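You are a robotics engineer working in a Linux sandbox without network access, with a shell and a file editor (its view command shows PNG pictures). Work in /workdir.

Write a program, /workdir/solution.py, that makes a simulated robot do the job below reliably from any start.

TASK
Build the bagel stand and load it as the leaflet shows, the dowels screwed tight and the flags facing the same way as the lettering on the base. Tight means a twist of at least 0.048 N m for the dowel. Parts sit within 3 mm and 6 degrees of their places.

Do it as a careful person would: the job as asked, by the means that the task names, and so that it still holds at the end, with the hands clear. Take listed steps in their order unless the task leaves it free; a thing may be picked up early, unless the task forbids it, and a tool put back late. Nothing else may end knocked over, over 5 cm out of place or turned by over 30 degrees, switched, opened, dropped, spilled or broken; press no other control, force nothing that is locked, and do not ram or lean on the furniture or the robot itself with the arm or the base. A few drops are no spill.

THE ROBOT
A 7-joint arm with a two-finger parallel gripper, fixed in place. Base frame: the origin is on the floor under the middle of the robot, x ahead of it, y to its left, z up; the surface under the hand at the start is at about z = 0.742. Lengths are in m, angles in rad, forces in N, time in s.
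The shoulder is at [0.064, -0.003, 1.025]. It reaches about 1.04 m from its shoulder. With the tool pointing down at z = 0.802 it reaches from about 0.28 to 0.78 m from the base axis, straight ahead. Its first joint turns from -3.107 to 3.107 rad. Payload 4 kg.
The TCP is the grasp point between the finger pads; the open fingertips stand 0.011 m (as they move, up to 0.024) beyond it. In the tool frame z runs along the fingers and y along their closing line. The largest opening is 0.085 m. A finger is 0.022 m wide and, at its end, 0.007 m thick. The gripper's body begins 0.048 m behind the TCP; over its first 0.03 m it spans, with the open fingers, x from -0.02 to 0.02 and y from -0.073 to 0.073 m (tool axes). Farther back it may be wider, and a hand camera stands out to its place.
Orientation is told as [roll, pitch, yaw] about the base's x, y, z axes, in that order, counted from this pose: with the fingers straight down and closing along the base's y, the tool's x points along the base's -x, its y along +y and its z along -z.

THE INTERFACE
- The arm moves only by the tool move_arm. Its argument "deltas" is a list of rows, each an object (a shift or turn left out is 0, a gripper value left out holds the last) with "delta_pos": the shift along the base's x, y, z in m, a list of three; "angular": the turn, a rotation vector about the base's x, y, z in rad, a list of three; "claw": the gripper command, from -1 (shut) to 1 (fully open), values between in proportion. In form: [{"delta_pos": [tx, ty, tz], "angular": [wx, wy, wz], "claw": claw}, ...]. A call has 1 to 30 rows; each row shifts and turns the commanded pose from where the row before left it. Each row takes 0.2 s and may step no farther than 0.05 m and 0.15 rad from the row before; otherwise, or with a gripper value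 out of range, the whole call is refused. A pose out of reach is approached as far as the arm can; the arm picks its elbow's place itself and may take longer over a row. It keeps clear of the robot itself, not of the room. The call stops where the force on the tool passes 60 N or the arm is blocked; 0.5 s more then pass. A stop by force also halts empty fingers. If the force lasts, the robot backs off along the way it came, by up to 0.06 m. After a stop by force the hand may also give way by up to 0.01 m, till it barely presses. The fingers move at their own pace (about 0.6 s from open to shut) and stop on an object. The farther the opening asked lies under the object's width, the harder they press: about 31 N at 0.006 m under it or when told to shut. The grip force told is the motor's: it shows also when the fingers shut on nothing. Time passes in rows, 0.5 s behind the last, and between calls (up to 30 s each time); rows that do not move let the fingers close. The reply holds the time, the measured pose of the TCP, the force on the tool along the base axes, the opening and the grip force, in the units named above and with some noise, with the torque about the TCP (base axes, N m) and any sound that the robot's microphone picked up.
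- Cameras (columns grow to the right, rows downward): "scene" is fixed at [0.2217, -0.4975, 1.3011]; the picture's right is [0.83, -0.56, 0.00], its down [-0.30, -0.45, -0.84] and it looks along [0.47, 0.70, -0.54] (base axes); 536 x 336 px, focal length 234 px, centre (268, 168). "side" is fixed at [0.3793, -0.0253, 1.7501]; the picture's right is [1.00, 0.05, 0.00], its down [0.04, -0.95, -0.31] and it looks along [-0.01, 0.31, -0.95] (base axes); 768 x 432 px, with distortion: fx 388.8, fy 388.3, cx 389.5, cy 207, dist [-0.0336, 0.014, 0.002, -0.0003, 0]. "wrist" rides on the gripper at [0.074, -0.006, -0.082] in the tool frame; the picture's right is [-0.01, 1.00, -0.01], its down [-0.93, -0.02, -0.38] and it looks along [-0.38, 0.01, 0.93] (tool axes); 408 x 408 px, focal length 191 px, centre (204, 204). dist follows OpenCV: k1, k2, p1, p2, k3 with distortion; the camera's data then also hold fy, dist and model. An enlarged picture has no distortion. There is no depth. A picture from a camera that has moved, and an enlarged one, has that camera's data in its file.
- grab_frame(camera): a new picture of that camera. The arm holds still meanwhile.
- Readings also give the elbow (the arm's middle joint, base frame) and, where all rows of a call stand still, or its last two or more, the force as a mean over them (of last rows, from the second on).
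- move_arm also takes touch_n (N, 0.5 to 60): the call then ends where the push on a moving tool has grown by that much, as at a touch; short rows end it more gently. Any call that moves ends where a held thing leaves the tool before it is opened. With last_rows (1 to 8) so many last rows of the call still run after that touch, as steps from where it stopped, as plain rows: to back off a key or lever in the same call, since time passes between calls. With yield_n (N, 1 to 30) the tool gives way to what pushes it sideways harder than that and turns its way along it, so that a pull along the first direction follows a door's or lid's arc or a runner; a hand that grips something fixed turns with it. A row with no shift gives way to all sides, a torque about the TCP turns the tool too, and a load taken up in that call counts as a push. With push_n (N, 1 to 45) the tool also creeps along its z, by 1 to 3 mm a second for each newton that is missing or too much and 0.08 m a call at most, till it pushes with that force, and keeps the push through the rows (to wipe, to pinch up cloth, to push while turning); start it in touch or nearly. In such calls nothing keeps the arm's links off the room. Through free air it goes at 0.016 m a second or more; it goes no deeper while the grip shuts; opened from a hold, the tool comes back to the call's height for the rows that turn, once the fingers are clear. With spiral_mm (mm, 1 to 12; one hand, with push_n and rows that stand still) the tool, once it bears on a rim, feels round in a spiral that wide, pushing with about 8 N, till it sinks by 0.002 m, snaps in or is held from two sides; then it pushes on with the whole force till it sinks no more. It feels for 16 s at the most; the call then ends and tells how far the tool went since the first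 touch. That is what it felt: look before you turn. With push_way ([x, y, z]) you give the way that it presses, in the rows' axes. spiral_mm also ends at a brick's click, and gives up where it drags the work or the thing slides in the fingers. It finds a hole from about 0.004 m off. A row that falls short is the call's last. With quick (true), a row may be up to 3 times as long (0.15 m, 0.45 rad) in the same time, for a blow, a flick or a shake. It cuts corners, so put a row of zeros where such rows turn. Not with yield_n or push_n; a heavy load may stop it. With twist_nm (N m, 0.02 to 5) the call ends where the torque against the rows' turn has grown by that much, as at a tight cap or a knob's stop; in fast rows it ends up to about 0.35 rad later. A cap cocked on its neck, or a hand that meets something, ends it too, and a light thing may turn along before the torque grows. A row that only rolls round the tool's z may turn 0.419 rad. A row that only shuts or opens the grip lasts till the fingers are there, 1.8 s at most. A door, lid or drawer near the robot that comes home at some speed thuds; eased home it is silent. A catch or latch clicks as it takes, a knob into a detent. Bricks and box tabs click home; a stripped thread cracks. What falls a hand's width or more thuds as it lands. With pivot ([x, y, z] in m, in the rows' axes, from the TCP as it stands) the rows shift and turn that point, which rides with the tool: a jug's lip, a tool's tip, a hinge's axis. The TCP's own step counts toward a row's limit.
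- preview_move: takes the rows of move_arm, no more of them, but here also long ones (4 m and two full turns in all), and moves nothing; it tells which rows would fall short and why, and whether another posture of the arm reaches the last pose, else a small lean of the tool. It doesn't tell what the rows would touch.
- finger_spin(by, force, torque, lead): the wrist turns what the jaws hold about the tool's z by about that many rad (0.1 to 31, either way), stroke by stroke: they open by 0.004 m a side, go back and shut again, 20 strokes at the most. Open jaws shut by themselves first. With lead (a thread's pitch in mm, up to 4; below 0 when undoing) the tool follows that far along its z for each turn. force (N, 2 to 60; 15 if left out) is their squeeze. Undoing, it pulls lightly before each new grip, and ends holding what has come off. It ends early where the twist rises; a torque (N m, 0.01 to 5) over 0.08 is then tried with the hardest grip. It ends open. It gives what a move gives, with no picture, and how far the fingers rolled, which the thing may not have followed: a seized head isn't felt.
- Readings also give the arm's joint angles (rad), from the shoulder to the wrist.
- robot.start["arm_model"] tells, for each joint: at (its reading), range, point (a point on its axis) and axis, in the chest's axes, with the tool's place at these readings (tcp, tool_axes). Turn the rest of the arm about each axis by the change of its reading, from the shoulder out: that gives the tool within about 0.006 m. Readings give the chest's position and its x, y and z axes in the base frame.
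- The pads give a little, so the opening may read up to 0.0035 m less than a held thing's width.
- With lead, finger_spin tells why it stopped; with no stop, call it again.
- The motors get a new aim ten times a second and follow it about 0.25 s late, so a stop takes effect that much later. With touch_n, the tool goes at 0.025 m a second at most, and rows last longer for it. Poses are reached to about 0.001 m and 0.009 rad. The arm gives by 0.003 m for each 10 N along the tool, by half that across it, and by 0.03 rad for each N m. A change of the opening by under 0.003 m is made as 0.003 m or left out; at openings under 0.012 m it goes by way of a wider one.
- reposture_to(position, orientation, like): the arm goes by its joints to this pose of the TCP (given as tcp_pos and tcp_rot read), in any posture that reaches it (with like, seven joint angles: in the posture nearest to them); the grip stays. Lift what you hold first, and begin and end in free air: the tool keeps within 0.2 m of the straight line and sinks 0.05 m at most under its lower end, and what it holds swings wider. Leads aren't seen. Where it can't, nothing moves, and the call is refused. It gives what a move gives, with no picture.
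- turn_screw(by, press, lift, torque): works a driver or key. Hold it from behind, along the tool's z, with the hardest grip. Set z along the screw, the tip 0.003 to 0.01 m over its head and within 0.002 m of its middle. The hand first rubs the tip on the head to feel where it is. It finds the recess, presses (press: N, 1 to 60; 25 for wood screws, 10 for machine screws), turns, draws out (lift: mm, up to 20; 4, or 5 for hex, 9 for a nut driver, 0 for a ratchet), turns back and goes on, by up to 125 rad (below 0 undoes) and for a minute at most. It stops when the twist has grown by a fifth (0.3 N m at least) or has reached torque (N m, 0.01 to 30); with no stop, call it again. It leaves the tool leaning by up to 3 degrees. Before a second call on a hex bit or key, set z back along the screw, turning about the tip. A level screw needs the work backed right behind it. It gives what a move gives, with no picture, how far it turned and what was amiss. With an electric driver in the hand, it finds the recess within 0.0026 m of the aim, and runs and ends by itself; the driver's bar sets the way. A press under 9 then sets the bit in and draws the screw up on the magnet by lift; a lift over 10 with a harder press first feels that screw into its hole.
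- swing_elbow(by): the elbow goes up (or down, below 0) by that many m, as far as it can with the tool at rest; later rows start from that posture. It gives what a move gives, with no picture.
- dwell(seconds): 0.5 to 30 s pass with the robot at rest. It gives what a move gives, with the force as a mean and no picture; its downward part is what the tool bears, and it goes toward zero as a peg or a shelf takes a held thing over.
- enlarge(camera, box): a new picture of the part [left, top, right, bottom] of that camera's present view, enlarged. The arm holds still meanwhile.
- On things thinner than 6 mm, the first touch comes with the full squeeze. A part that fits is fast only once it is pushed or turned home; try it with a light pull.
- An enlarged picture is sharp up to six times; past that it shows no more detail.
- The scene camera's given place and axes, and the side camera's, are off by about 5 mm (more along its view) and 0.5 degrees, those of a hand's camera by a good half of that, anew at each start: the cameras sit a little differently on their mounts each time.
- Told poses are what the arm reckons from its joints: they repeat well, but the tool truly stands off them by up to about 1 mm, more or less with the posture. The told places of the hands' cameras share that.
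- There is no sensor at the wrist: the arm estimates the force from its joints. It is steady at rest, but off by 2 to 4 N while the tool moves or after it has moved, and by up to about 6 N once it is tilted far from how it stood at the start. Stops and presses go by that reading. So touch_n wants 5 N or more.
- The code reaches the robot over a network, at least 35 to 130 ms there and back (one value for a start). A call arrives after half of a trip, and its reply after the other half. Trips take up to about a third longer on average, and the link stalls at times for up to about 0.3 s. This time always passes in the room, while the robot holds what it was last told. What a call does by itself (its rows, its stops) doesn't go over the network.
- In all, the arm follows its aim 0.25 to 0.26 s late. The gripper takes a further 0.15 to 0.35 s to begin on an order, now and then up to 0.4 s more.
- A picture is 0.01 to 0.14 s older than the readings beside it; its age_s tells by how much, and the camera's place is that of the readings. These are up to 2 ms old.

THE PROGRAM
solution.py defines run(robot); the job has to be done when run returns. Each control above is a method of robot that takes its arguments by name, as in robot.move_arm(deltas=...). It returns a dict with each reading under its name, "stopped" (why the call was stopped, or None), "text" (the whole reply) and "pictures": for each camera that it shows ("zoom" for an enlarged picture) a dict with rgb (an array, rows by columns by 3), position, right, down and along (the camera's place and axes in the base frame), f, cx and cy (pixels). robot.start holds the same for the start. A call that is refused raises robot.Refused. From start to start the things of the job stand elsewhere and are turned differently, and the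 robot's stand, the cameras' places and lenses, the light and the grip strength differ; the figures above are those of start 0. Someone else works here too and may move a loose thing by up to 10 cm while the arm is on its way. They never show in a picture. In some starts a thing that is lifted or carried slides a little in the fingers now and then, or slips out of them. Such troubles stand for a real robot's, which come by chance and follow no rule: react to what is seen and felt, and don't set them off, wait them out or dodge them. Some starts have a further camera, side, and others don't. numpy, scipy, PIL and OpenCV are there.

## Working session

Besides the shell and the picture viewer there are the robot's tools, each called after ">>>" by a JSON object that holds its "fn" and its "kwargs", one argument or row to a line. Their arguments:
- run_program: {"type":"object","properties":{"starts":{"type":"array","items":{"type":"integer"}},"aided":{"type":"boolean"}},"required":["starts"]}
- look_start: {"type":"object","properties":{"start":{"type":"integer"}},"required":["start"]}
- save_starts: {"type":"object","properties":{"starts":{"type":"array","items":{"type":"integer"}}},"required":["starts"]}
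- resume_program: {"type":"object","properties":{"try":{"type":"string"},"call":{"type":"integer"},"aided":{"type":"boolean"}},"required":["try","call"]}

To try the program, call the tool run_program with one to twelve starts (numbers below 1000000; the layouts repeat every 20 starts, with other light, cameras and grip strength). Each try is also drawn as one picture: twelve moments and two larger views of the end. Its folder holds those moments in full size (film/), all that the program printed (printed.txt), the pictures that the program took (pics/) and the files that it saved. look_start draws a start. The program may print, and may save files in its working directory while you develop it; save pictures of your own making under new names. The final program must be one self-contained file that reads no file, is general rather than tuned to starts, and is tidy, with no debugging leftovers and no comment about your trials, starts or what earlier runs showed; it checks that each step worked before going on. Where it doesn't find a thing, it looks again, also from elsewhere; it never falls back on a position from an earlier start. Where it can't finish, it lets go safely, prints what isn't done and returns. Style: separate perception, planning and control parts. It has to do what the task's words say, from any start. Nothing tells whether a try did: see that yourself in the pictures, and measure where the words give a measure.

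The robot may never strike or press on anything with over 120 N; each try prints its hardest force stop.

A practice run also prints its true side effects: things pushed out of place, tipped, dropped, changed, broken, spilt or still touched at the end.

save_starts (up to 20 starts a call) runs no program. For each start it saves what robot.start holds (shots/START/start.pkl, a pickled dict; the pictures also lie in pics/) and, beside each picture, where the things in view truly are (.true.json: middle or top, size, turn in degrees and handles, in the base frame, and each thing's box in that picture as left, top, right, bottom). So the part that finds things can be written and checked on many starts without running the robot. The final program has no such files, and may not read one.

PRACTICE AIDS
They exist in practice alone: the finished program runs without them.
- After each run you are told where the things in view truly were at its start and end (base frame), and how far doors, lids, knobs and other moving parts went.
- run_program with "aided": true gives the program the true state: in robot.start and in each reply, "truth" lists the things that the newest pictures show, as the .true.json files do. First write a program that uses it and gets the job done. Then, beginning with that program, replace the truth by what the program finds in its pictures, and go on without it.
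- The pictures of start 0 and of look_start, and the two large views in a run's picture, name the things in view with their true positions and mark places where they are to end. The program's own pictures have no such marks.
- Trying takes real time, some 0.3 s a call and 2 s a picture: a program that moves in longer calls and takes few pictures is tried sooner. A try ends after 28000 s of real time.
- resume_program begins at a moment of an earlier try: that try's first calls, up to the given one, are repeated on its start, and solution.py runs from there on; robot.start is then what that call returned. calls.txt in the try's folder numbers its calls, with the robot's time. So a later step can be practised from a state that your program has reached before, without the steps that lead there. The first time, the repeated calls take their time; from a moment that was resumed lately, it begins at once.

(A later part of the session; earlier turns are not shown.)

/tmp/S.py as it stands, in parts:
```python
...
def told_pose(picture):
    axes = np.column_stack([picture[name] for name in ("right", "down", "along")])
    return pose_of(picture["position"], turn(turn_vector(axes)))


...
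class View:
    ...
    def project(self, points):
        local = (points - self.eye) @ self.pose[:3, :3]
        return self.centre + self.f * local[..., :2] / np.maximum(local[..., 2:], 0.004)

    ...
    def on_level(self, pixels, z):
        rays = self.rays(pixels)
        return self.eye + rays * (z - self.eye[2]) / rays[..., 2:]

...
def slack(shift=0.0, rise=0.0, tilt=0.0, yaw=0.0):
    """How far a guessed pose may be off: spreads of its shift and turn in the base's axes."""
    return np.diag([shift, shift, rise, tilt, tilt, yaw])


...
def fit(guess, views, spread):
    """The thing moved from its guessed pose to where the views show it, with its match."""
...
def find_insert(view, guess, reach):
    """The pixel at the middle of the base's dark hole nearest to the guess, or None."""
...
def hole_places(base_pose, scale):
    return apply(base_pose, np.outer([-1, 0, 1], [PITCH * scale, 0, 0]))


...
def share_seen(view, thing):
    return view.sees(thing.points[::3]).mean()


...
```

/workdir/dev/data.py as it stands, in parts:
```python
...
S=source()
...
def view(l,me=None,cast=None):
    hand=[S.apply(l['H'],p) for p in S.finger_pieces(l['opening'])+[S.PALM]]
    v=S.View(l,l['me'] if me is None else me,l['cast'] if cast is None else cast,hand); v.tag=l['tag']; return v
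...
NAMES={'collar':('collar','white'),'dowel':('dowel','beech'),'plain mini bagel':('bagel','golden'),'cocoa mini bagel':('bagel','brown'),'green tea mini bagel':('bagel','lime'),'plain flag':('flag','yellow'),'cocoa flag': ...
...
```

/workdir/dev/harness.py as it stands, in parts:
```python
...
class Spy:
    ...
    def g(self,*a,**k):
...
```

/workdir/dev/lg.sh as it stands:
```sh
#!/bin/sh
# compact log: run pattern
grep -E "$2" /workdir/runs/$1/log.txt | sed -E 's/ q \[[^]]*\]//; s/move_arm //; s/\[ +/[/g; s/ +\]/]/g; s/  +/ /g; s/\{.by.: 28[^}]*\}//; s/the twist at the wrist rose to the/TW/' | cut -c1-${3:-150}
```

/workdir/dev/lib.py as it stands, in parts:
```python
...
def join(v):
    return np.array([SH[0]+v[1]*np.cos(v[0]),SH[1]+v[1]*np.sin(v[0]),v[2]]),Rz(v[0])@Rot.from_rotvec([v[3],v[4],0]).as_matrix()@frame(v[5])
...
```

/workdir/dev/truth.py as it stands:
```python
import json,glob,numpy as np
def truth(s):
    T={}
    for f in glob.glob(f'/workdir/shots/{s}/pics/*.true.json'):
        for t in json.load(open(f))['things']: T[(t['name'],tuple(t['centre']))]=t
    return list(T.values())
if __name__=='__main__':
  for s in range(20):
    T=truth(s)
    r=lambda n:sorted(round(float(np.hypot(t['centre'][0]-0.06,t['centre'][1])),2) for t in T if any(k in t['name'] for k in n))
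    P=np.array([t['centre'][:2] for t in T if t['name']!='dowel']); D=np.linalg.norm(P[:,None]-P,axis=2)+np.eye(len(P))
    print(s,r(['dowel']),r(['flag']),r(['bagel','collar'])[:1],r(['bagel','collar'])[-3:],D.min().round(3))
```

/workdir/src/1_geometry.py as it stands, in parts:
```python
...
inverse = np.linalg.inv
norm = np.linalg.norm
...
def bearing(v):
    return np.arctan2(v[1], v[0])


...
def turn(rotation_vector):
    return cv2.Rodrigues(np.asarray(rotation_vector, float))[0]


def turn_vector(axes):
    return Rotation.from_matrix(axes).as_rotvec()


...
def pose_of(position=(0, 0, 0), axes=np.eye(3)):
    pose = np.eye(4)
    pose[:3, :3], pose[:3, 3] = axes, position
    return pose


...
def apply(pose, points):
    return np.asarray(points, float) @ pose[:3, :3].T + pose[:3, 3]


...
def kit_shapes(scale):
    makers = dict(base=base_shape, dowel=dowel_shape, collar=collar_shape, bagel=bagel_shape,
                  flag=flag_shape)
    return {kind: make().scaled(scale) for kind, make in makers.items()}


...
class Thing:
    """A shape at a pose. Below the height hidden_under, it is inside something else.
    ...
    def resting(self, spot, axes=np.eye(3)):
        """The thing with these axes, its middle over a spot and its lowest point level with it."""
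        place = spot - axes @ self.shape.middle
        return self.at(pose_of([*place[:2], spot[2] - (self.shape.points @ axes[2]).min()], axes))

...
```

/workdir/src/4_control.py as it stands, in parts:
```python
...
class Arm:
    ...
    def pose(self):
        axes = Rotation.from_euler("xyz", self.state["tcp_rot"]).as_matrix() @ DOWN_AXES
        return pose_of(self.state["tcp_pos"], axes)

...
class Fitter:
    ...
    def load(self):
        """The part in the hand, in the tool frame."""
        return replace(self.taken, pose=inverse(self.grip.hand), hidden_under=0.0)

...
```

```bash
cd /workdir && dev/lg.sh 046_start56 'NOTE|MISFIT|entry|CHOSE' 170 | head -150
```

```text
[52] CHOSE dowel beech [0.3007 0.712 0.8862] m 1.00 tilt 0.06 lean 0.25 w 0.011 op 0.032 skew 0.0
[57] entry [-0.3 -0.8 0.]
[87] MISFIT beech dowel on the left 0.42
[97] CHOSE dowel beech [0.2698 0.7592 0.8861] m 1.00 tilt 0.06 lean 0.42 w 0.011 op 0.032 skew 0.0
[102] entry [-0.5 0. 0.]
[128] MISFIT beech dowel on the middle 0.90
[139] CHOSE dowel beech [0.2581 0.7987 0.8857] m 1.00 tilt 0.06 lean 0.42 w 0.011 op 0.032 skew 0.0
[144] entry [-0.2 0.2 0.]
[168] MISFIT beech dowel on the right 0.12
[178] CHOSE collar white [0.2031 0.4691 0.7467] m 0.92 tilt 0.00 lean 0.65 w 0.051 op 0.065 skew 0.0
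[182] fit sight_entry dowel beech m 1.00 d [-2.8 -0.3 0.] rot [0. 0. 0.] [0.3081 0.59 0.8961]
[182] entry [-2.8 -0.3 0.]
[201] MISFIT white collar on the left 0.83
[210] CHOSE collar white [0.3111 0.5887 0.7771] m 0.67 tilt 0.01 lean 0.80 w 0.051 op 0.065 skew 0.0
[215] NOTE STRAIGHTEN collar 0.83
[218] NOTE inspect stopped in row 9: the arm was blocked (a 
[218] NOTE SETBACK go the arm stopped on its way (stopped in row 9: the arm was blocked (arm near the robot's body); the commanded pose is now the measured one)
[239] MISFIT white collar on the left 0.64
[243] MISFIT white collar on the left 0.74
[250] CHOSE collar white [0.3099 0.59 0.777] m 0.73 tilt 0.01 lean 0.80 w 0.051 op 0.065 skew 0.0
[255] NOTE STRAIGHTEN collar 0.74
[262] MISFIT white collar on the left 0.56
[272] CHOSE collar white [0.5822 0.2859 0.7468] m 0.92 tilt 0.00 lean 0.65 w 0.051 op 0.065 skew 0.0
[277] fit sight_entry dowel beech m 1.00 d [-1.6 1.4 0.] rot [0. 0. 0.] [0.3747 0.5358 0.8961]
[277] entry [-1.6 1.4 0.]
[296] MISFIT white collar on the middle 0.77
[304] CHOSE collar white [0.3759 0.5341 0.7772] m 0.77 tilt 0.01 lean 0.80 w 0.051 op 0.065 skew 0.0
[309] NOTE STRAIGHTEN collar 0.77
[319] MISFIT white collar on the middle 0.84
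[327] CHOSE collar white [0.3753 0.5344 0.7773] m 0.73 tilt 0.01 lean 0.80 w 0.051 op 0.065 skew 0.0
[332] NOTE STRAIGHTEN collar 0.84
[341] MISFIT white collar on the middle 0.63
[352] CHOSE collar white [0.1094 0.6938 0.747] m 0.92 tilt 0.00 lean 0.65 w 0.051 op 0.065 skew 0.0
[357] fit sight_entry dowel beech m 1.00 d [-0.8 -0.5 0.] rot [0. 0. 0.] [0.4411 0.4811 0.8961]
[357] entry [-0.8 -0.5 0.]
[375] MISFIT white collar on the right 1.07
[384] CHOSE collar white [0.4415 0.4806 0.7778] m 0.77 tilt 0.01 lean 0.80 w 0.051 op 0.065 skew 0.0
[389] NOTE STRAIGHTEN collar 1.07
[398] MISFIT white collar on the right 0.73
[416] CHOSE bagel brown [0.2914 0.3719 0.7494] m 1.00 tilt 0.00 lean 0.65 w 0.056 op 0.070 skew 0.0
[420] fit sight_entry dowel beech m 1.00 d [-1.3 2.2 0.] rot [0. 0. 0.] [0.3746 0.5359 0.8961]
[420] entry [-1.3 2.2 0.]
[436] MISFIT brown bagel on the middle 0.66
[450] CHOSE bagel brown [0.3759 0.5365 0.7931] m 0.79 tilt 0.01 lean 0.80 w 0.056 op 0.070 skew 0.0
[454] NOTE STRAIGHTEN bagel 0.66
[461] MISFIT brown bagel on the middle 0.97
[489] CHOSE bagel brown [0.3763 0.5355 0.7962] m 1.00 tilt 0.02 lean 0.80 w 0.056 op 0.070 skew 0.0
[493] NOTE STRAIGHTEN bagel 0.97
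[499] MISFIT brown bagel on the middle 0.62
[532] CHOSE bagel lime [0.4896 0.2091 0.7497] m 1.00 tilt 0.00 lean 0.65 w 0.056 op 0.070 skew 0.0
[536] fit sight_entry dowel beech m 1.00 d [0.4 1.4 0.] rot [0. 0. 0.] [0.4418 0.4805 0.8961]
[536] entry [0.4 1.4 0.]
[554] MISFIT lime bagel on the right 1.01
[564] CHOSE bagel lime [0.4415 0.4819 0.795] m 0.88 tilt 0.01 lean 0.65 w 0.056 op 0.070 skew 0.0
[569] NOTE STRAIGHTEN bagel 1.01
[578] MISFIT lime bagel on the right 1.05
[593] CHOSE bagel lime [0.4416 0.4807 0.7961] m 0.87 tilt 0.02 lean 0.65 w 0.056 op 0.070 skew 0.0
[598] NOTE STRAIGHTEN bagel 1.05
[607] MISFIT lime bagel on the right 0.62
[631] CHOSE bagel golden [0.5039 0.5745 0.7497] m 1.00 tilt 0.00 lean 0.65 w 0.056 op 0.070 skew 0.0
[636] fit sight_entry dowel beech m 1.00 d [-3.1 2.4 0.] rot [0. 0. 0.] [0.3081 0.5908 0.8961]
[636] entry [-3.1 2.4 0.]
[649] MISFIT golden bagel on the left 0.75
[675] CHOSE bagel golden [0.3121 0.5888 0.7948] m 0.79 tilt 0.05 lean 0.65 w 0.056 op 0.070 skew 0.0
[680] NOTE STRAIGHTEN bagel 0.75
[688] MISFIT golden bagel on the left 1.13
[709] CHOSE bagel golden [0.3079 0.5878 0.7963] m 0.78 tilt 0.03 lean 0.65 w 0.056 op 0.070 skew 0.0
[714] NOTE STRAIGHTEN bagel 1.13
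[719] MISFIT golden bagel on the left 0.75
[743] CHOSE bagel lime [0.5103 0.3287 0.7497] m 0.99 tilt 0.00 lean 0.65 w 0.056 op 0.070 skew 0.0
[747] fit sight_entry dowel beech m 1.00 d [0.4 2.2 0.] rot [0. 0. 0.] [0.4414 0.4812 0.8961]
[747] entry [0.4 2.2 0.]
[759] MISFIT lime bagel on the right 0.68
[779] CHOSE bagel lime [0.4437 0.4832 0.8148] m 0.99 tilt 0.02 lean 0.65 w 0.056 op 0.070 skew 0.0
[782] NOTE STRAIGHTEN bagel 0.68
[787] MISFIT lime bagel on the right 0.46
[818] CHOSE bagel brown [0.222 0.6267 0.7495] m 1.00 tilt 0.00 lean 0.65 w 0.056 op 0.070 skew 0.0
[823] fit sight_entry dowel beech m 1.00 d [-0.8 1.7 0.] rot [0. 0. 0.] [0.3748 0.5363 0.8961]
[823] entry [-0.8 1.7 0.]
[837] MISFIT brown bagel on the middle 0.45
[868] CHOSE bagel golden [0.045 0.6019 0.7498] m 0.92 tilt 0.00 lean 0.65 w 0.056 op 0.070 skew 0.0
[873] fit sight_entry dowel beech m 1.00 d [-0.8 -0.7 0.] rot [0. 0. 0.] [0.3093 0.5889 0.8961]
[873] entry [-0.8 -0.7 0.]
[887] MISFIT golden bagel on the left 0.35
[905] CHOSE bagel golden [0.1159 0.5471 0.7497] m 1.00 tilt 0.00 lean 0.30 w 0.056 op 0.070 skew 0.0
[909] fit sight_entry dowel beech m 1.00 d [-0.8 0.7 0.] rot [0. 0. 0.] [0.3091 0.5898 0.8961]
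[909] entry [-0.8 0.7 0.]
[923] MISFIT golden bagel on the left 0.35
[941] CHOSE bagel lime [0.5636 0.425 0.7497] m 1.00 tilt 0.00 lean 0.65 w 0.056 op 0.070 skew 0.0
[946] fit sight_entry dowel beech m 0.95 d [-0.8 0.4 0.] rot [0. 0. 0.] [0.442 0.4811 0.8961]
[946] entry [-0.8 0.4 0.]
[959] MISFIT lime bagel on the right 0.87
[978] CHOSE bagel lime [0.4443 0.4823 0.8387] m 1.00 tilt 0.02 lean 0.65 w 0.056 op 0.070 skew 0.0
[983] NOTE STRAIGHTEN bagel 0.87
[988] MISFIT lime bagel on the right 0.31
[997] CHOSE flag green [0.3899 0.3965 0.7592] m 0.95 tilt 0.00 lean 0.30 w 0.004 op 0.030 skew 0.0
[1002] fit sight_entry dowel beech m 1.00 d [-2.3 1.6 0.] rot [0. 0. 0.] [0.4401 0.4825 0.8961]
[1002] entry [-2.3 1.6 0.]
[1013] MISFIT green flag on the right 0.47
[1022] CHOSE flag yellow [0.6645 0.3745 0.7594] m 0.94 tilt 0.00 lean 0.30 w 0.004 op 0.030 skew 0.0
[1027] fit sight_entry dowel beech m 1.00 d [-1.5 -0.1 0.] rot [0. 0. 0.] [0.3095 0.5905 0.8961]
[1027] entry [-1.5 -0.1 0.]
[1035] fit sight_entry dowel beech m 1.00 d [-1.4 -0.3 0.] rot [0. 0. 0.] [0.3095 0.5903 0.8961]
[1035] entry [-1.4 -0.3 0.]
[1047] fit sight_entry dowel beech m 1.00 d [-1.4 -0.4 0.] rot [0. 0. 0.] [0.3095 0.5903 0.8961]
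[1047] entry [-1.4 -0.4 0.]
[1055] fit sight_entry dowel beech m 1.00 d [-0.9 -0.5 0.] rot [0. 0. 0.] [0.3101 0.5902 0.8961]
[1055] entry [-0.9 -0.5 0.]
[1070] fit sight_entry dowel beech m 1.00 d [-1.5 -0.2 0.] rot [0. 0. 0.] [0.3094 0.5905 0.8961]
[1070] entry [-1.5 -0.2 0.]
[1077] fit sight_entry dowel beech m 1.00 d [-1.4 -0.3 0.] rot [0. 0. 0.] [0.3096 0.5903 0.8961]
[1077] entry [-1.4 -0.3 0.]
[1092] MISFIT yellow flag on the left 0.30
[1101] CHOSE flag red [0.6455 0.4932 0.7591] m 0.94 tilt 0.00 lean 0.30 w 0.048 op 0.066 skew 0.0
[1106] fit sight_entry dowel beech m 1.00 d [-1.5 1.1 0.] rot [0. 0. 0.] [0.3743 0.5357 0.8961]
[1106] entry [-1.5 1.1 0.]
[1117] MISFIT red flag on the middle 0.75
[1123] CHOSE flag red [0.3755 0.5367 0.9005] m 0.92 tilt 0.02 lean 0.00 w 0.004 op 0.030 skew 0.0
[1128] NOTE STRAIGHTEN flag 0.75
[1132] MISFIT red flag on the middle 0.30
```

View /workdir/runs/046_start56/film.png

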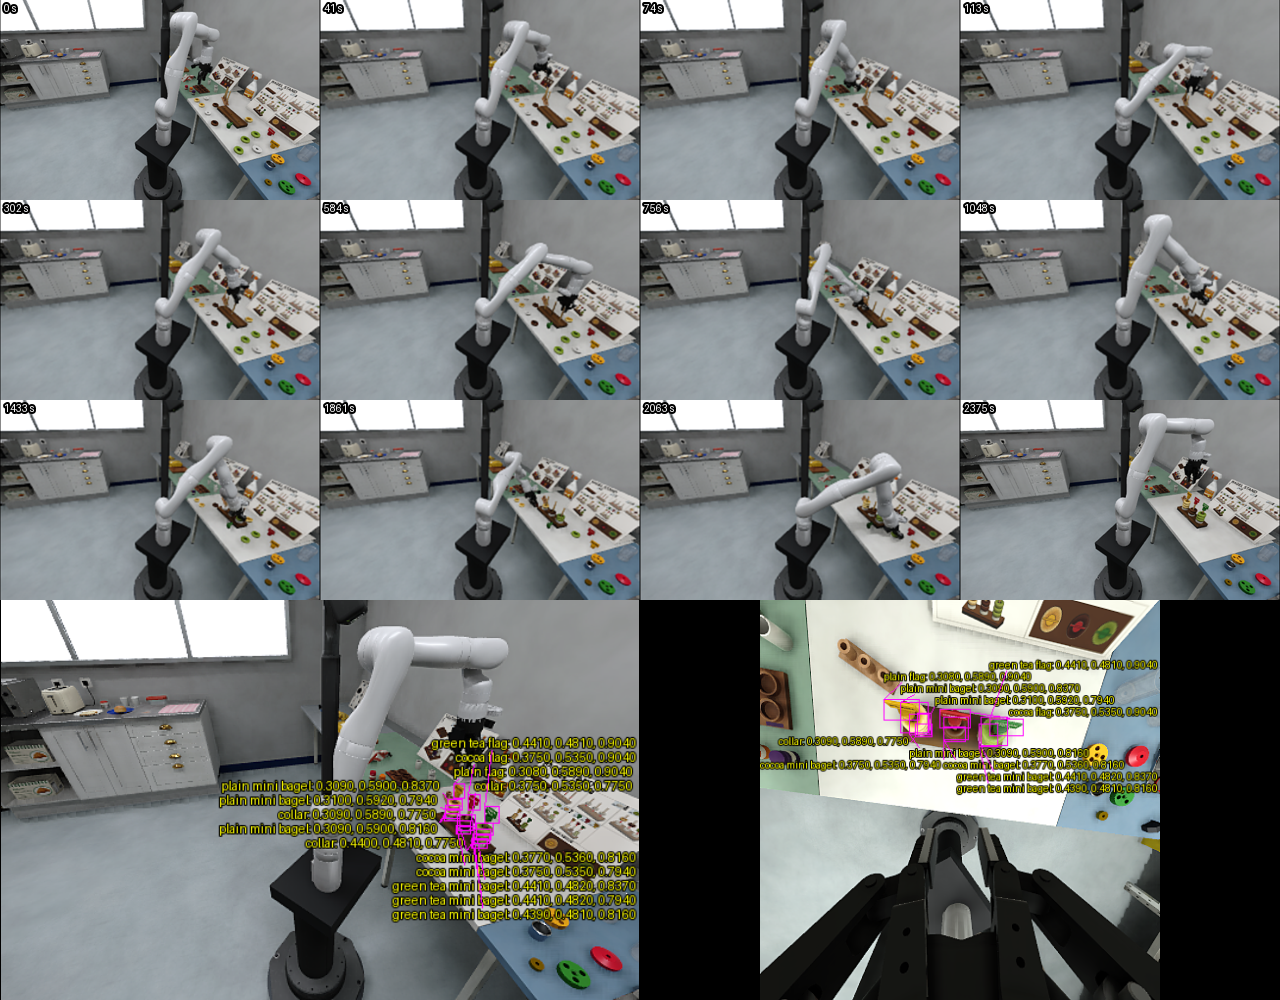

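```bash
cd /workdir && cat > dev/t22.py <<'EOF'
import pickle,sys,numpy as np,glob
sys.path.insert(0,'/workdir/dev')
exec(''.join(open(f).read() for f in sorted(glob.glob('/workdir/src/[1-4]_*.py'))))
np.set_printoptions(precision=4,suppress=True,linewidth=200)
for r in sys.argv[1:]:
    x=pickle.load(open('/workdir/runs/%s/x.pkl'%r,'rb'))
    me=x['me']; print(r,'me',(me[:3,3]*1e3).round(1),np.degrees(turn_vector(me[:3,:3])).round(2),'scale %.4f table %.4f'%(x['scale'],x['table']),x['pose'][:3,3],'yaw %.2f'%np.degrees(bearing(x['pose'][:3,0])))
    s=x['states']; k=min(s); print('   first',k,s[k]['pose'][:3,3],'%.4f'%s[k]['scale'], 'shifts',(s[max(s)].get('shifts',np.zeros((3,3)))[:,:2]*1e3).round(1).tolist())
EOF
timeout 200 python3 dev/t22.py 046_start54 046_start56 046_start57 046_start60 041_start46 041_start47 041_start48 041_start49; sed -n 1,60p runs/046_start56/log.txt | cut -c1-200
```

```text
046_start54 me [ 0.8 -0.8 -2. ] [-0.19  0.05  0.05] scale 0.9238 table 0.7491 [0.3589 0.4815 0.7769] yaw -44.75
   first 39 [0.3589 0.4815 0.7769] 0.9238 shifts [[-0.1, 0.0], [0.5, 0.1], [0.6, 0.1]]
046_start56 me [-5.1  0.8 -3.2] [ 0.28 -0.14  0.38] scale 0.9536 table 0.7387 [0.3751 0.5363 0.7673] yaw -39.84
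   first 39 [0.3751 0.5363 0.7673] 0.9536 shifts [[0.9, 0.1], [1.8, -0.4], [1.4, -0.4]]
046_start57 me [-2.7 -1.7 -1.7] [0.43 0.31 0.02] scale 0.9589 table 0.7488 [0.4476 0.3552 0.7776] yaw -41.25
   first 39 [0.4476 0.3552 0.7776] 0.9589 shifts [[-0.7, 0.0], [-0.5, 0.5], [-0.2, 0.3]]
046_start60 me [ 1.7 -1.4 -1.1] [ 0.02  0.34 -0.17] scale 0.9611 table 0.7418 [0.4262 0.3464 0.7706] yaw -46.67
   first 39 [0.4262 0.3464 0.7706] 0.9611 shifts [[0.6, -0.5], [0.6, -0.8], [-0.2, -0.3]]
041_start46 me [ 0.2 -1.9  0.4] [ 0.02  0.18 -0.09] scale 1.0273 table 0.7382 [0.3485 0.4482 0.769 ] yaw -43.55
   first 43 [0.3485 0.4482 0.769 ] 1.0273 shifts [[0.0, 0.0], [0.0, 0.0], [0.0, 0.0]]
041_start47 me [ 0.4  0.6 -4. ] [ 0.33 -0.01 -0.21] scale 0.9391 table 0.7384 [0.3743 0.4126 0.7666] yaw -43.71
   first 39 [0.3743 0.4126 0.7666] 0.9391 shifts [[0.0, 0.0], [0.0, 0.0], [0.0, 0.0]]
041_start48 me [-0.5 -2.1 -2.2] [ 0.22  0.1  -0.32] scale 0.9810 table 0.7441 [0.4028 0.3997 0.7736] yaw -58.13
   first 39 [0.4028 0.3997 0.7736] 0.9810 shifts [[0.0, 0.0], [0.0, 0.0], [0.0, 0.0]]
041_start49 me [-1.9 -2.7  3.7] [-0.08  0.26  0.13] scale 0.9311 table 0.7420 [0.4771 0.2995 0.7699] yaw -63.49
   first 39 [0.4771 0.2995 0.7699] 0.9311 shifts [[0.0, 0.0], [0.0, 0.0], [0.0, 0.0]]
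[2] reposture_to search_base 0 {'position': [0.12172310170518125, 0.48301051676609635, 1.1103417981957013], 'orientation': [7.050393494267837e-05, 0.15505023362511738, -1.7066069474994245], 'like': [1
[3] pic 0 search_base
[4] pic 1 search_base
[5] pic 2 sight_holes
[6] pic 3 sight_holes
[7] pic 4 sight_holes
[8] reposture_to measure_base 0 {'position': [0.37767271502199906, 0.5357601153281708, 0.947997845818039], 'orientation': [-0.00010072632001784793, -2.2185974716482093e-05, -0.10788256023651915], 'lik
[9] pic 5 sight_holes
[10] pic 6 sight_holes
[11] pic 7 sight_holes
[12] reposture_to measure_base 0 {'position': [0.35252864293098024, 0.5043078750367811, 0.9684863255160642], 'orientation': [7.58323785885473e-05, 0.4998965569717533, -2.1078295585009723], 'like': [1.
[13] pic 8 sight_holes
[14] pic 9 sight_holes
[15] pic 10 sight_holes
[16] reposture_to measure_base 0 {'position': [0.3745014312900753, 0.5368449658839147, 0.9454932851362808], 'orientation': [5.5544903366788745e-05, 8.668780496701167e-05, 2.1752742281840405], 'like': 
[17] pic 11 sight_holes
[18] pic 12 sight_holes
[19] pic 13 sight_holes
[20] reposture_to survey 0 {'position': [0.48912572748081784, 0.2302884585525441, 1.1070789189949515], 'orientation': [7.0163683311808e-05, 0.15504980190750328, -2.6578775671524864], 'like': [0.490501
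[21] pic 14 survey
[22] pic 15 survey
[23] reposture_to survey 0 {'position': [0.5415204263938233, 0.4398920874889376, 1.0510059292267881], 'orientation': [0.00010060748618001547, 0.5050278751845907, -2.407843664311227], 'like': [0.739644
[24] pic 16 survey
[25] pic 17 survey
[26] reposture_to survey 0 {'position': [0.20905166734116648, 0.6348890268234852, 1.0510059292267881], 'orientation': [0.00010060748618023752, 0.5050278751845907, -1.8078436643112266], 'like': [1.3396
[27] pic 18 survey
[28] pic 19 survey
[29] reposture_to survey 0 {'position': [0.04946963677785565, 0.4868088375951252, 1.1070789189949515], 'orientation': [7.016368331214107e-05, 0.1550498019075035, -1.5578775671524863], 'like': [1.59050
[30] pic 20 survey
[31] pic 21 survey
[32] reposture_to survey 0 {'position': [0.30548611701627393, 0.42057282670023666, 1.1070789189949515], 'orientation': [7.016368331225209e-05, 0.15504980190750306, -2.107877567152486], 'like': [1.0405
[33] pic 22 survey
[34] pic 23 survey
[34] fit track_base base wood m 0.85 d [1.2 1.3 0. ] rot [0. 0. 0.] [0.3763 0.5376 0.7673]
[34] LOOSE [('beech', 0.95), ('beech', 0.91), ('white', 0.91), ('brown', 0.88), ('lime', 0.86), ('beech', 0.86), ('lime', 0.85), ('brown', 0.84), ('white', 0.83), ('yellow', 0.83), ('lime', 0.82), ('w
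[35] reposture_to find_front 0 {'position': [0.2222385592206822, 0.31785712165157765, 0.9600454494035854], 'orientation': [-2.3542489393069133e-05, 0.3050420179738125, -1.3759789157315623], 'like': [0
[36] pic 24 find_front
[37] reposture_to find_front 0 {'position': [0.3785699775430819, 0.4762587314224792, 1.0044148502696189], 'orientation': [-0.019909237194574603, 0.3241613239189367, -1.4867495713829062], 'like': [0.83
[38] reposture_to find_front 0 {'position': [0.5097969829934483, 0.5649451989061457, 0.9935696657314621], 'orientation': [2.917770346666515e-05, 0.30500141368929357, -1.6102713475623274], 'like': [0.8
[39] pic 25 find_front
[39] STATE saved 0
[40] reposture_to revisit 0 {'position': [0.41575163578405183, 0.5830314273844573, 0.9306919307580863], 'orientation': [1.2816909000679111e-05, 0.6050089530092633, -1.5099363469325402], 'like': [0.835
[41] pic 26 revisit
[42] reposture_to revisit 0 {'position': [0.17149371421222231, 0.5834049263683337, 0.9305540693096236], 'orientation': [7.12932997948279e-05, 0.6050052364780467, -1.7667473733599], 'like': [1.38192262
[43] pic 27 revisit
[44] move_arm grasp 2  t77 [0.1714 0.5836 0.9303] F [ 1.8  0.5 -1.2] op 0.0316 0.2N q [ 1.4  0.5  0.   1.9 -0.   0.2  0. ]    
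[45] move_arm grasp 2  t78 [0.1711 0.5833 0.9582] F [ 0.2 -0.6 -2.1] op 0.0316 0.0N q [ 1.4  0.4  0.   1.8 -0.   0.3  0. ]    
[46] reposture_to grasp 0 {'position': [0.2415184131973201, 0.6759402942755035, 0.9599902161724325], 'orientation': [0.021281463789422084, 0.44579660559083756, -1.6897311068021894], 'like': [1.2848384
[47] reposture_to grasp 0 {'position': [0.3003552251334259, 0.7109733786661437, 0.9576131657343296], 'orientation': [-0.02364959637697117, 0.31061659979746814, -1.5773919481868344], 'like': [1.1876768
[48] move_arm grasp 2  t84 [0.3014 0.71   0.9274] F [ 0.1  0.3 -1.3] op 0.0316 0.1N q [ 1.2  1.  -0.   0.7 -0.1  1.2  0.4]    
[49] pic 28 grasp
[49] fit grasp dowel beech m 1.00 d [-2.2 -0.  -0.1] rot [ 0.  -0.   0.7] [0.2985 0.7119 0.8861]
[50] move_arm grasp 2  t85 [0.2989 0.7106 0.9183] F [-0.3 -1.1 -2.6] op 0.0316 0.0N q [ 1.2  1.  -0.1  0.7 -0.1  1.2  0.4]    
[51] move_arm grasp 12 {'touch_n': 7} t88 [0.2979 0.7111 0.8777] F [ 1.9 -0.4 -0.9] op 0.0316 0.0N q [ 1.2  1.  -0.1  0.8 -0.1  1.1  0.4]    
[52] move_arm grasp 2  t90 [0.2979 0.7111 0.8778] F [ 1.7 -0.4 -0.9] op 0.0112 25.4N q [ 1.2  1.  -0.1  0.8 -0.1  1.1  0.4]    
[52] CHOSE dowel beech [0.3007 0.712  0.8862] m 1.00 tilt 0.06 lean 0.25 w 0.011 op 0.032 skew 0.0
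[53] move_arm take 7  t92 [0.2977 0.711  0.9273] F [ 1.  -1.3 -0.1] op 0.0112 25.4N q [ 1.2  1.  -0.1  0.7 -0.1  1.2  0.4]    
[54] move_arm line_up 2  t93 [0.2979 0.7108 0.9441] F [ 1.5 -1.4 -0.2] op 0.0112 25.3N q [ 1.2  1.  -0.1  0.7 -0.1  1.2  0.4]    
[55] reposture_to line_up 0 {'position': [0.29790223461596305, 0.5700598904423834, 0.9440917977516042], 'orientation': [6.982806355226856e-05, 0.24990387519655455, -2.0042776484528115], 'like': [1.178
[56] move_arm line_up 3  t97 [0.2992 0.5692 0.9136] F [ 2.  -0.4  0.1] op 0.0112 25.6N q [ 1.2  0.7  0.   1.4  0.   0.8 -0. ]    
```

```bash
cd /workdir && cat dev/cal.py dev/pics.py dev/fits.py dev/ed.py | head -120; ls runs/046_start56
```

```text
import sys; sys.path.insert(0,'dev')
from lib import *
from scipy.optimize import least_squares
def hole(c,P):
    g=cv2.GaussianBlur(c['rgb'][...,:2].mean(2).astype(np.float32),(0,0),1)
    d=(P-c['position'])@c['along']; r=c['f']*0.0035/d
    m=(g<0.55*np.median(g)).astype(np.uint8)
    best=None
    for k in cv2.findContours(m,cv2.RETR_EXTERNAL,cv2.CHAIN_APPROX_NONE)[0]:
        A=cv2.contourArea(k)
        if len(k)<10 or not 0.3<A/(np.pi*r*r)<2: continue
        e=cv2.fitEllipse(k)
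        if abs(A/(np.pi*e[1][0]*e[1][1]/4)-1)<0.03: best=k[:,0].astype(float)
    return best
if __name__=='__main__':
    L=pickle.load(open('runs/007_start0/d.pkl','rb'))
    H=np.array([[0.367,0.405,0.764],[0.4265,0.3407,0.764],[0.488,0.275,0.764]])
    obs=[]
    for c in L:
        if c['tag']=='cal':
            C=np.stack([c['right'],c['down'],c['along']],1)
            print((c['R'].T@(c['position']-c['p'])).round(4),Rot.from_matrix(c['R'].T@C).as_rotvec().round(4))
        if c['tag'][0]=='h':
            k=int(c['tag'][1]); K=hole(c,H[k])
            if K is None: print('miss'); continue
            Q=unproj(c,K+0.5,0.764); e=cv2.fitEllipse((Q[:,:2]*1000).astype(np.float32))
            obs.append((c,k,proj(c,[e[0][0]/1000,e[0][1]/1000,0.764]))); print(k,np.round(e[0],1),np.round(e[1],2),c['position'],c['f'])
    def res(x):
        o=[]
        for c,k,uv in obs:
            C=np.stack([c['right'],c['down'],c['along']],1); p=c['position']+C@x[:3]; C=C@Rot.from_rotvec(x[3:6]).as_matrix()
            d=C.T@(x[7+3*k:10+3*k]-p)
            o+=list(1000*(d[:2]*(1+x[6])-d[2]*(uv-[c['cx'],c['cy']])/c['f']))
        return np.r_[o,x[:3]*30,x[3:6]*20,x[6]*W]
    for W in (1e4,1):
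        s=least_squares(res,np.r_[np.zeros(7),H.ravel()]); print(s.x[:7].round(4)); P=s.x[7:].reshape(3,3); print(P.round(4),np.linalg.norm(np.diff(P,axis=0),axis=1)); print(s.fun.round(2))
# usage: pics.py COLS SIZE RUN:call,call-call ...
import sys; sys.path.insert(0,'/workdir/dev')
from data import *
g=[]
for a in sys.argv[3:]:
    r,cs=a.split(':'); L,x,s=load(r); C=set()
    for c in cs.split(','): q=c.split('-'); C|=set(range(int(q[0]),int(q[-1])+1))
    for l in L:
        if l['call'] in C:
            im=cv2.resize(l['rgb'][:,:,::-1],(int(sys.argv[2]),)*2,interpolation=cv2.INTER_AREA); cv2.putText(im,'%d %s'%(l['call'],l['tag']),(2,12),0,0.42,(255,0,0),1); g.append(im)
sheet(g,int(sys.argv[1]))
# usage: fits.py COLS SIZE RUN:regex ... : overlays of logged fits whose "tag kind colour call" matches
import sys,re; sys.path.insert(0,'/workdir/dev')
from data import *
g=[]
for a in sys.argv[3:]:
    r,pat=a.split(':'); L,x,s=load(r); sh=S.kit_shapes(x['scale'])
    for f in x['fits']:
        if re.search(pat,'%s %s %s %d'%(f['tag'],f['kind'],f['colour'],f['call'])):
            t=S.Thing(f['kind'],f['colour'],sh[f['kind']],f['pose'],f['match'],f['hid'])
            for i in f['views']: g.append(crop(view(L[i]),[t],int(sys.argv[2]),'%d %s %.2f'%(f['call'],f['tag'],f['match'])))
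sheet(g,int(sys.argv[1])); print(len(g))
class F:
    def __init__(s,n): import glob; s.p=glob.glob('/workdir/src/%d_*.py'%n)[0] if isinstance(n,int) else n; s.s=open(s.p).read()
    def sub(s,a,b,new):
        assert s.s.count(a)==1,(s.s.count(a),a); i=s.s.index(a); j=s.s.index(b,i) if b else len(s.s); s.s=s.s[:i]+new+s.s[j:]
    def rep(s,a,b,n=1):
        assert s.s.count(a)==n,(s.s.count(a),a); s.s=s.s.replace(a,b)
    def __enter__(s): return s
    def __exit__(s,e,*a):
        if e is None: open(s.p,'w').write(s.s)
calls.txt
d.pkl
film
film.png
log.txt
pics
printed.txt
solution.py
x.pkl
```

```bash
cd /workdir && cat dev/data.py && cat > dev/t23.py <<'EOF'
import sys; sys.path.insert(0,'/workdir/dev')
from data import *
np.set_printoptions(precision=4,suppress=True,linewidth=200)
for r in sys.argv[1:]:
    L,x,s=load(r); H=S.hole_places(x['pose'],x['scale']); out=[]
    for l in L:
        if l['tag']!='sight_holes': continue
        v=view(l); v.pose=S.told_pose(l)@x['me']; v.eye=v.pose[:3,3]
        c=np.array(l['rgb'].shape[:2])/2; k=np.argmin(np.linalg.norm(v.project(H)-c,axis=1))
        p=S.find_insert(v,H[k],0.02)
        out.append((l['call'],int(k),None if p is None else ((v.on_level(p,H[k][2])-H[k])[:2]*1e3).round(2).tolist()))
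    print(r,out)
EOF
timeout 300 python3 dev/t23.py 046_start56 046_start57 046_start54; python3 dev/pics.py 6 200 046_start56:5-19
```

```text
import glob,pickle,sys,numpy as np,types,os
sys.path.insert(0,'/workdir/dev')
from truth import truth
def source(files='/workdir/src/[1-4]_*.py'):
    m=types.ModuleType('S'); sys.modules['S']=m
    txt=''.join(open(f).read() for f in sorted(glob.glob(files)))
    open('/tmp/S.py','w').write(txt)
    exec(compile(txt,'/tmp/S.py','exec'),m.__dict__); return m
S=source()
RUNS=sorted(glob.glob('/workdir/runs/01[789]_start*'),key=lambda r:int(r.split('start')[-1])%20)
def view(l,me=None,cast=None):
    hand=[S.apply(l['H'],p) for p in S.finger_pieces(l['opening'])+[S.PALM]]
    v=S.View(l,l['me'] if me is None else me,l['cast'] if cast is None else cast,hand); v.tag=l['tag']; return v
def load(r):
    if not r.startswith('/'): r='/workdir/runs/'+r
    return pickle.load(open(r+'/d.pkl','rb')),pickle.load(open(r+'/x.pkl','rb')),int(r.split('start')[-1])
NAMES={'collar':('collar','white'),'dowel':('dowel','beech'),'plain mini bagel':('bagel','golden'),'cocoa mini bagel':('bagel','brown'),'green tea mini bagel':('bagel','lime'),'plain flag':('flag','yellow'),'cocoa flag':('flag','red'),'green tea flag':('flag','green')}
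import cv2
def crop(v,things,size=240,text='',margin=1.35,col=[(0,0,255),(255,0,0),(0,160,0)]):
    p=v.project(things[0].points); c=(p.min(0)+p.max(0))/2; h=np.ptp(p,axis=0).max()*margin/2
    if h>204: c,h=np.array([203.5,203.5]),204
    k=size/(2*h)
    M=np.array([[k,0,-(c[0]-h)*k],[0,k,-(c[1]-h)*k]])
    im=cv2.warpAffine(np.clip(v.picture['rgb']/v.cast,0,255).astype(np.uint8)[:,:,::-1].copy(),M,(size,size),flags=cv2.INTER_CUBIC)
    for t,cl in zip(things,col*9):
        pts=S.outline(t,v)[0]
        for q in v.project(pts): cv2.circle(im,tuple(np.round((q-c+h)*k*4).astype(int).tolist()),3,cl,-1,cv2.LINE_AA,2)
    cv2.putText(im,text,(2,12),0,0.42,(255,0,0),1); return im
def sheet(g,n,path='/workdir/v/a.png'):
    g=list(g)
    while len(g)%n: g.append(g[0]*0)
    cv2.imwrite(path,np.vstack([np.hstack(g[i:i+n]) for i in range(0,len(g),n)]))
046_start56 [(5, 2, [-0.14, 0.05]), (6, 1, [0.01, -0.0]), (7, 0, [0.1, -0.1]), (9, 2, [-0.2, -0.02]), (10, 1, [-0.06, -0.17]), (11, 0, [-0.17, 0.08]), (13, 2, [0.23, -0.17]), (14, 1, [0.14, -0.1]), (15, 0, [0.07, 0.03]), (17, 2, [0.1, 0.2]), (18, 1, [-0.09, 0.23]), (19, 0, [0.01, 0.02])]
046_start57 [(5, 2, [-0.08, -0.04]), (6, 1, [-0.03, 0.0]), (7, 0, [0.03, -0.02]), (9, 2, [0.09, -0.1]), (10, 1, [0.09, 0.07]), (11, 0, [0.07, 0.11]), (13, 2, [-0.02, 0.1]), (14, 1, [-0.07, 0.1]), (15, 0, [-0.04, 0.02]), (17, 2, [0.07, -0.02]), (18, 1, [-0.08, -0.02]), (19, 0, [0.03, -0.23])]
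046_start54 [(5, 2, [0.12, -0.04]), (6, 1, [0.02, 0.05]), (7, 0, [-0.11, 0.06]), (9, 2, [-0.21, 0.02]), (10, 1, [-0.11, -0.05]), (11, 0, [-0.06, -0.14]), (13, 2, [0.04, -0.17]), (14, 1, [0.13, -0.05]), (15, 0, [0.17, -0.03]), (17, 2, [-0.02, 0.17]), (18, 1, [0.01, 0.1]), (19, 0, [-0.07, 0.09])]
```

View /workdir/v/a.png

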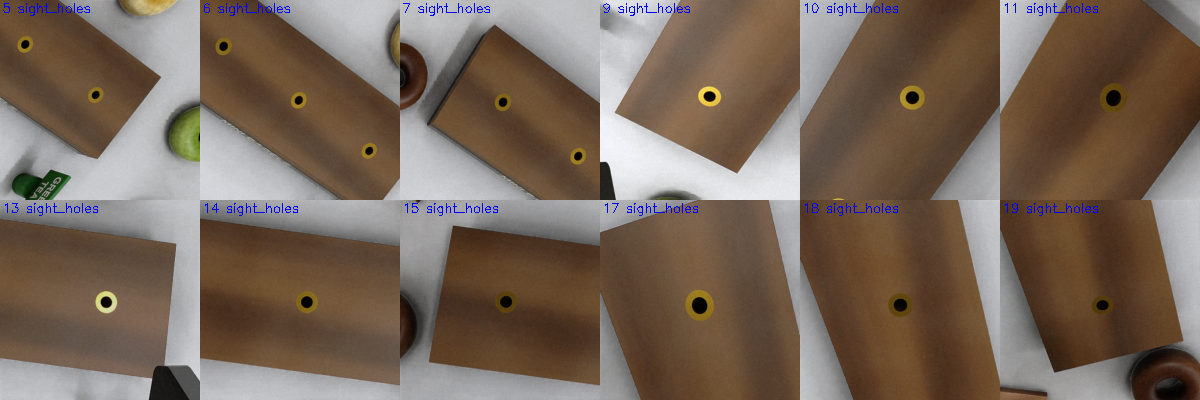

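>>> {"fn": "save_starts", "kwargs": {
  "starts": [46,47,48,49,54,56,57,60]
}}

```text
shots/46: start.pkl, pics/000_scene.true.json, pics/000_wrist.true.json, pics/000_side.true.json
shots/47: start.pkl, pics/000_scene.true.json, pics/000_wrist.true.json, pics/000_side.true.json
shots/48: start.pkl, pics/000_scene.true.json, pics/000_wrist.true.json, pics/000_side.true.json
shots/49: start.pkl, pics/000_scene.true.json, pics/000_wrist.true.json, pics/000_side.true.json
shots/54: start.pkl, pics/000_scene.true.json, pics/000_wrist.true.json, pics/000_side.true.json
shots/56: start.pkl, pics/000_scene.true.json, pics/000_wrist.true.json, pics/000_side.true.json
shots/57: start.pkl, pics/000_scene.true.json, pics/000_wrist.true.json, pics/000_side.true.json
shots/60: start.pkl, pics/000_scene.true.json, pics/000_wrist.true.json, pics/000_side.true.json
```

```bash
cd /workdir && cat dev/truth.py; ls shots | tr '\n' ' '; python3 -c "
import sys; sys.path.insert(0,'dev')
from truth import truth
print(truth(56)[:2])"; grep -E 'fit measure_load' runs/046_start56/log.txt | cut -c1-130 | head -30
```

```text
import json,glob,numpy as np
def truth(s):
    T={}
    for f in glob.glob(f'/workdir/shots/{s}/pics/*.true.json'):
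        for t in json.load(open(f))['things']: T[(t['name'],tuple(t['centre']))]=t
    return list(T.values())
if __name__=='__main__':
  for s in range(20):
    T=truth(s)
    r=lambda n:sorted(round(float(np.hypot(t['centre'][0]-0.06,t['centre'][1])),2) for t in T if any(k in t['name'] for k in n))
    P=np.array([t['centre'][:2] for t in T if t['name']!='dowel']); D=np.linalg.norm(P[:,None]-P,axis=2)+np.eye(len(P))
    print(s,r(['dowel']),r(['flag']),r(['bagel','collar'])[:1],r(['bagel','collar'])[-3:],D.min().round(3))
0 1 10 11 12 13 14 15 16 17 18 19 2 20 21 22 23 24 25 26 27 28 29 3 30 31 32 33 34 35 36 37 38 39 4 46 47 48 49 5 54 56 57 6 60 7 8 9 [{'name': 'collar', 'centre': [0.203, 0.468, 0.747], 'size': [0.051, 0.051, 0.015], 'yaw': 13.0, 'tilt': 0, 'foot_top_z': [0.739, 0.754], 'box': [343, 186, 354, 194]}, {'name': 'plain mini bagel', 'centre': [0.502, 0.572, 0.75], 'size': [0.056, 0.053, 0.022], 'yaw': -3.0, 'tilt': 0, 'foot_top_z': [0.739, 0.761], 'box': [410, 196, 424, 206]}]
[57] fit measure_load dowel beech m 0.70 d [-0.3 -0.6 -0.8] rot [-0.7  0.3  0. ] [0.2997 0.5704 0.9212]
[57] fit measure_load dowel beech m 0.68 d [0.4 0.2 0.6] rot [-2.9  1.4  0. ] [0.3005 0.5712 0.9226]
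[57] fit measure_load dowel beech m 0.64 d [1.2 1.9 3.6] rot [-4.1  1.9  0. ] [0.3013 0.5729 0.9255]
[59] fit measure_load dowel beech m 0.76 d [-0.4 -0.3 -0.5] rot [ 1.9 -0.8 -0. ] [0.3087 0.5909 0.9142]
[59] fit measure_load dowel beech m 0.76 d [-1.  -2.  -3.4] rot [ 2.4 -1.1 -0. ] [0.3081 0.5893 0.9113]
[59] fit measure_load dowel beech m 0.76 d [-1.4 -3.1 -5.3] rot [ 2.7 -1.2 -0. ] [0.3076 0.5882 0.9094]
[63] fit measure_load dowel beech m 0.76 d [-0.2 -0.6 -0.4] rot [-0.9  0.4  0. ] [0.3089 0.5909 0.9138]
[63] fit measure_load dowel beech m 0.76 d [-0.2 -0.6 -0.3] rot [-1.   0.5  0. ] [0.309  0.591  0.9139]
[63] fit measure_load dowel beech m 0.76 d [-0.2 -0.6 -0.5] rot [-1.   0.5  0. ] [0.3089 0.5909 0.9137]
[102] fit measure_load dowel beech m 1.00 d [-1.1 -0.4  0.5] rot [ 0.4 -0.6 -0. ] [0.3556 0.5229 0.9223]
[104] fit measure_load dowel beech m 1.00 d [ 0.2  0.  -0.3] rot [-0.1  0.1  0. ] [0.3753 0.5362 0.9145]
[144] fit measure_load dowel beech m 1.00 d [-0.6 -0.2  0.1] rot [ 0.3 -0.4  0. ] [0.4222 0.4686 0.9226]
[146] fit measure_load dowel beech m 1.00 d [-0.2 -0.2 -0.3] rot [ 0.1 -0.2 -0. ] [0.4402 0.4812 0.9138]
[182] fit measure_load collar white m 1.00 d [-1.2 -0.2  0.9] rot [ 0.2 -0.1  0. ] [0.2793 0.5552 0.9192]
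[184] fit measure_load collar white m 1.00 d [ 0.7 -0.1 -0.1] rot [ 0.2 -0.1 -0. ] [0.3087 0.5899 0.9106]
[277] fit measure_load collar white m 1.00 d [-1.  -0.1 -1.2] rot [ 0.2 -0.2  0. ] [0.3459 0.498  0.9168]
[279] fit measure_load collar white m 1.00 d [ 0.3 -0.1 -0. ] rot [ 0.1 -0.1 -0. ] [0.3753 0.5364 0.9106]
[357] fit measure_load collar white m 1.00 d [-0.5  0.1  0.2] rot [ 0.1 -0.1 -0. ] [0.4113 0.4464 0.9181]
[359] fit measure_load collar white m 1.00 d [-0.4 -0.1 -0.2] rot [ 0.1 -0.1  0. ] [0.4415 0.4813 0.9111]
[420] fit measure_load bagel brown m 1.00 d [-0.6 -0.3 -0.1] rot [-0.2  0.2 -0. ] [0.3444 0.4984 0.9218]
[422] fit measure_load bagel brown m 1.00 d [-0.1 -0.5 -0.4] rot [-0.2  0.2  0. ] [0.3755 0.5355 0.9136]
[536] fit measure_load bagel lime m 1.00 d [-0.6 -0.5 -1.3] rot [ 0.1 -0.   0. ] [0.4209 0.4381 0.9207]
[538] fit measure_load bagel lime m 1.00 d [ 0.2 -0.4 -0. ] rot [-0.1  0.   0. ] [0.4418 0.4802 0.9139]
[636] fit measure_load bagel golden m 1.00 d [-0.4  0.6 -1. ] rot [-0.   0.2  0. ] [0.2654 0.5841 0.9202]
[638] fit measure_load bagel golden m 1.00 d [-0.1 -0.3 -0.6] rot [-0.   0.2 -0. ] [0.3085 0.5907 0.914 ]
[747] fit measure_load bagel lime m 1.00 d [ 0.1  0.1 -0.4] rot [-0.  0. -0.] [0.4104 0.4446 0.9219]
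[749] fit measure_load bagel lime m 1.00 d [-0.5 -0.1  0.3] rot [ 0.1 -0.1  0. ] [0.4411 0.4813 0.9135]
[823] fit measure_load bagel brown m 1.00 d [-1.3 -0.6 -0.3] rot [-0.4  0.3  0. ] [0.345  0.4982 0.922 ]
[825] fit measure_load bagel brown m 1.00 d [-0.1 -0.7 -0.3] rot [-0.4  0.3 -0. ] [0.3748 0.5365 0.9138]
[873] fit measure_load bagel golden m 1.00 d [-1.  -0.2  0.1] rot [-0.  0. -0.] [0.2787 0.5545 0.9226]
```

```bash
cd /workdir && cat > dev/t24.py <<'EOF'
import sys; sys.path.insert(0,'/workdir/dev')
from data import *
from scipy.optimize import least_squares
np.set_printoptions(precision=4,suppress=True,linewidth=200)
for r in sys.argv[1:]:
    L,x,s=load(r); sh=S.kit_shapes(x['scale']); obs=[]
    T=[t for t in truth(s) if t['name'] in NAMES and NAMES[t['name']][0] in('collar','bagel')]
    tz=np.mean([t['centre'][2]-sh[NAMES[t['name']][0]].height/2 for t in T]+[t['foot_top_z'][0] for t in T])
    for l in L:
        if l['tag'] not in('survey','revisit','grasp'): continue
        v=view(l,x['me'],L[-1]['cast'])
        for i,t in enumerate(T):
            k,c=NAMES[t['name']]; g=S.Thing(k,c,sh[k],np.eye(4)).resting(np.array([*t['centre'][:2],tz]))
            if S.share_seen(v,g)<0.99: continue
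            f=S.fit(g,[v],S.slack(0.003))
            if f.match>0.8: obs.append((S.told_pose(l),(v.project(f.position)-v.centre)/v.f,i,g.position,l['tag'],l['call']))
    pickle.dump(obs,open('/tmp/obs_%s.pkl'%r,'wb'))
    def res(p,prior=True):
        me=S.pose_of(p[:3],S.turn(p[3:6])); o=[]
        for P,u,i,X,_,_ in obs:
            d=S.apply(S.inverse(P@me),X+np.r_[p[8+2*i:10+2*i],p[7]]); o+=list((d[:2]*(1+p[6])-d[2]*u)/0.0004)
        return np.r_[o,p[7:]/0.0003,p[6]*W] if prior else np.array(o)*0.4
    p0=np.r_[x['me'][:3,3],S.turn_vector(x['me'][:3,:3]),np.zeros(2+2*len(T))]
    print(r,len(obs),'table true %.4f est %.4f'%(tz,x['table']),'cal',(p0[:3]*1e3).round(1),np.degrees(p0[3:6]).round(2),'rms %.2f'%res(p0,0).std())
    for W in (1e5,10):
        p=least_squares(res,p0,loss='soft_l1',x_scale=1e-3).x
        print('   best',(p[:3]*1e3).round(1),np.degrees(p[3:6]).round(2),'f %.4f rms %.2f'%(p[6],res(p,0).std()))
EOF
timeout 550 python3 dev/t24.py 046_start56 046_start57 046_start54 046_start60 041_start46 041_start47 041_start49
```

```text
046_start56 114 table true 0.7391 est 0.7387 cal [-5.1  0.8 -3.2] [ 0.28 -0.14  0.38] rms 1.54
   best [-5.  -1.8 -3. ] [-0.34 -0.03  0.08] f -0.0000 rms 0.44
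   best [-5.  -1.1 -0.5] [-0.25 -0.04  0.09] f -0.0057 rms 0.43
046_start57 57 table true 0.7480 est 0.7488 cal [-2.7 -1.7 -1.7] [0.43 0.31 0.02] rms 1.03
   best [-2.9 -3.  -1.3] [ 0.22  0.25 -0.02] f 0.0000 rms 0.38
   best [-2.9 -3.2 -2.8] [ 0.17  0.25 -0.02] f 0.0034 rms 0.38
046_start54 79 table true 0.7491 est 0.7491 cal [ 0.8 -0.8 -2. ] [-0.19  0.05  0.05] rms 0.81
   best [ 0.5 -0.8 -3. ] [-0.27  0.08 -0.01] f 0.0000 rms 0.36
   best [ 0.5 -0.9 -3.3] [-0.28  0.08 -0.01] f 0.0008 rms 0.36
046_start60 66 table true 0.7419 est 0.7418 cal [ 1.7 -1.4 -1.1] [ 0.02  0.34 -0.17] rms 0.88
   best [ 2.4 -0.8 -1. ] [ 0.17  0.27 -0.15] f -0.0000 rms 0.45
   best [ 2.4 -0.7 -0.5] [ 0.19  0.27 -0.15] f -0.0013 rms 0.44
041_start46 54 table true 0.7372 est 0.7382 cal [ 0.2 -1.9  0.4] [ 0.02  0.18 -0.09] rms 0.51
   best [-0.3 -1.9  0.5] [-0.    0.24 -0.15] f 0.0000 rms 0.22
   best [-0.3 -2.  -0. ] [-0.02  0.24 -0.15] f 0.0012 rms 0.22
041_start47 73 table true 0.7370 est 0.7384 cal [ 0.4  0.6 -4. ] [ 0.33 -0.01 -0.21] rms 0.90
   best [ 0.8  0.1 -3.2] [ 0.28 -0.09 -0.24] f -0.0000 rms 0.38
   best [ 0.8  0.1 -3.1] [ 0.28 -0.09 -0.24] f -0.0002 rms 0.38
041_start49 47 table true 0.7420 est 0.7420 cal [-1.9 -2.7  3.7] [-0.08  0.26  0.13] rms 0.58
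   best [-1.8 -1.8  3.9] [-0.03  0.24  0.17] f -0.0000 rms 0.29
   best [-1.8 -1.3  6.6] [0.03 0.24 0.17] f -0.0064 rms 0.28
```

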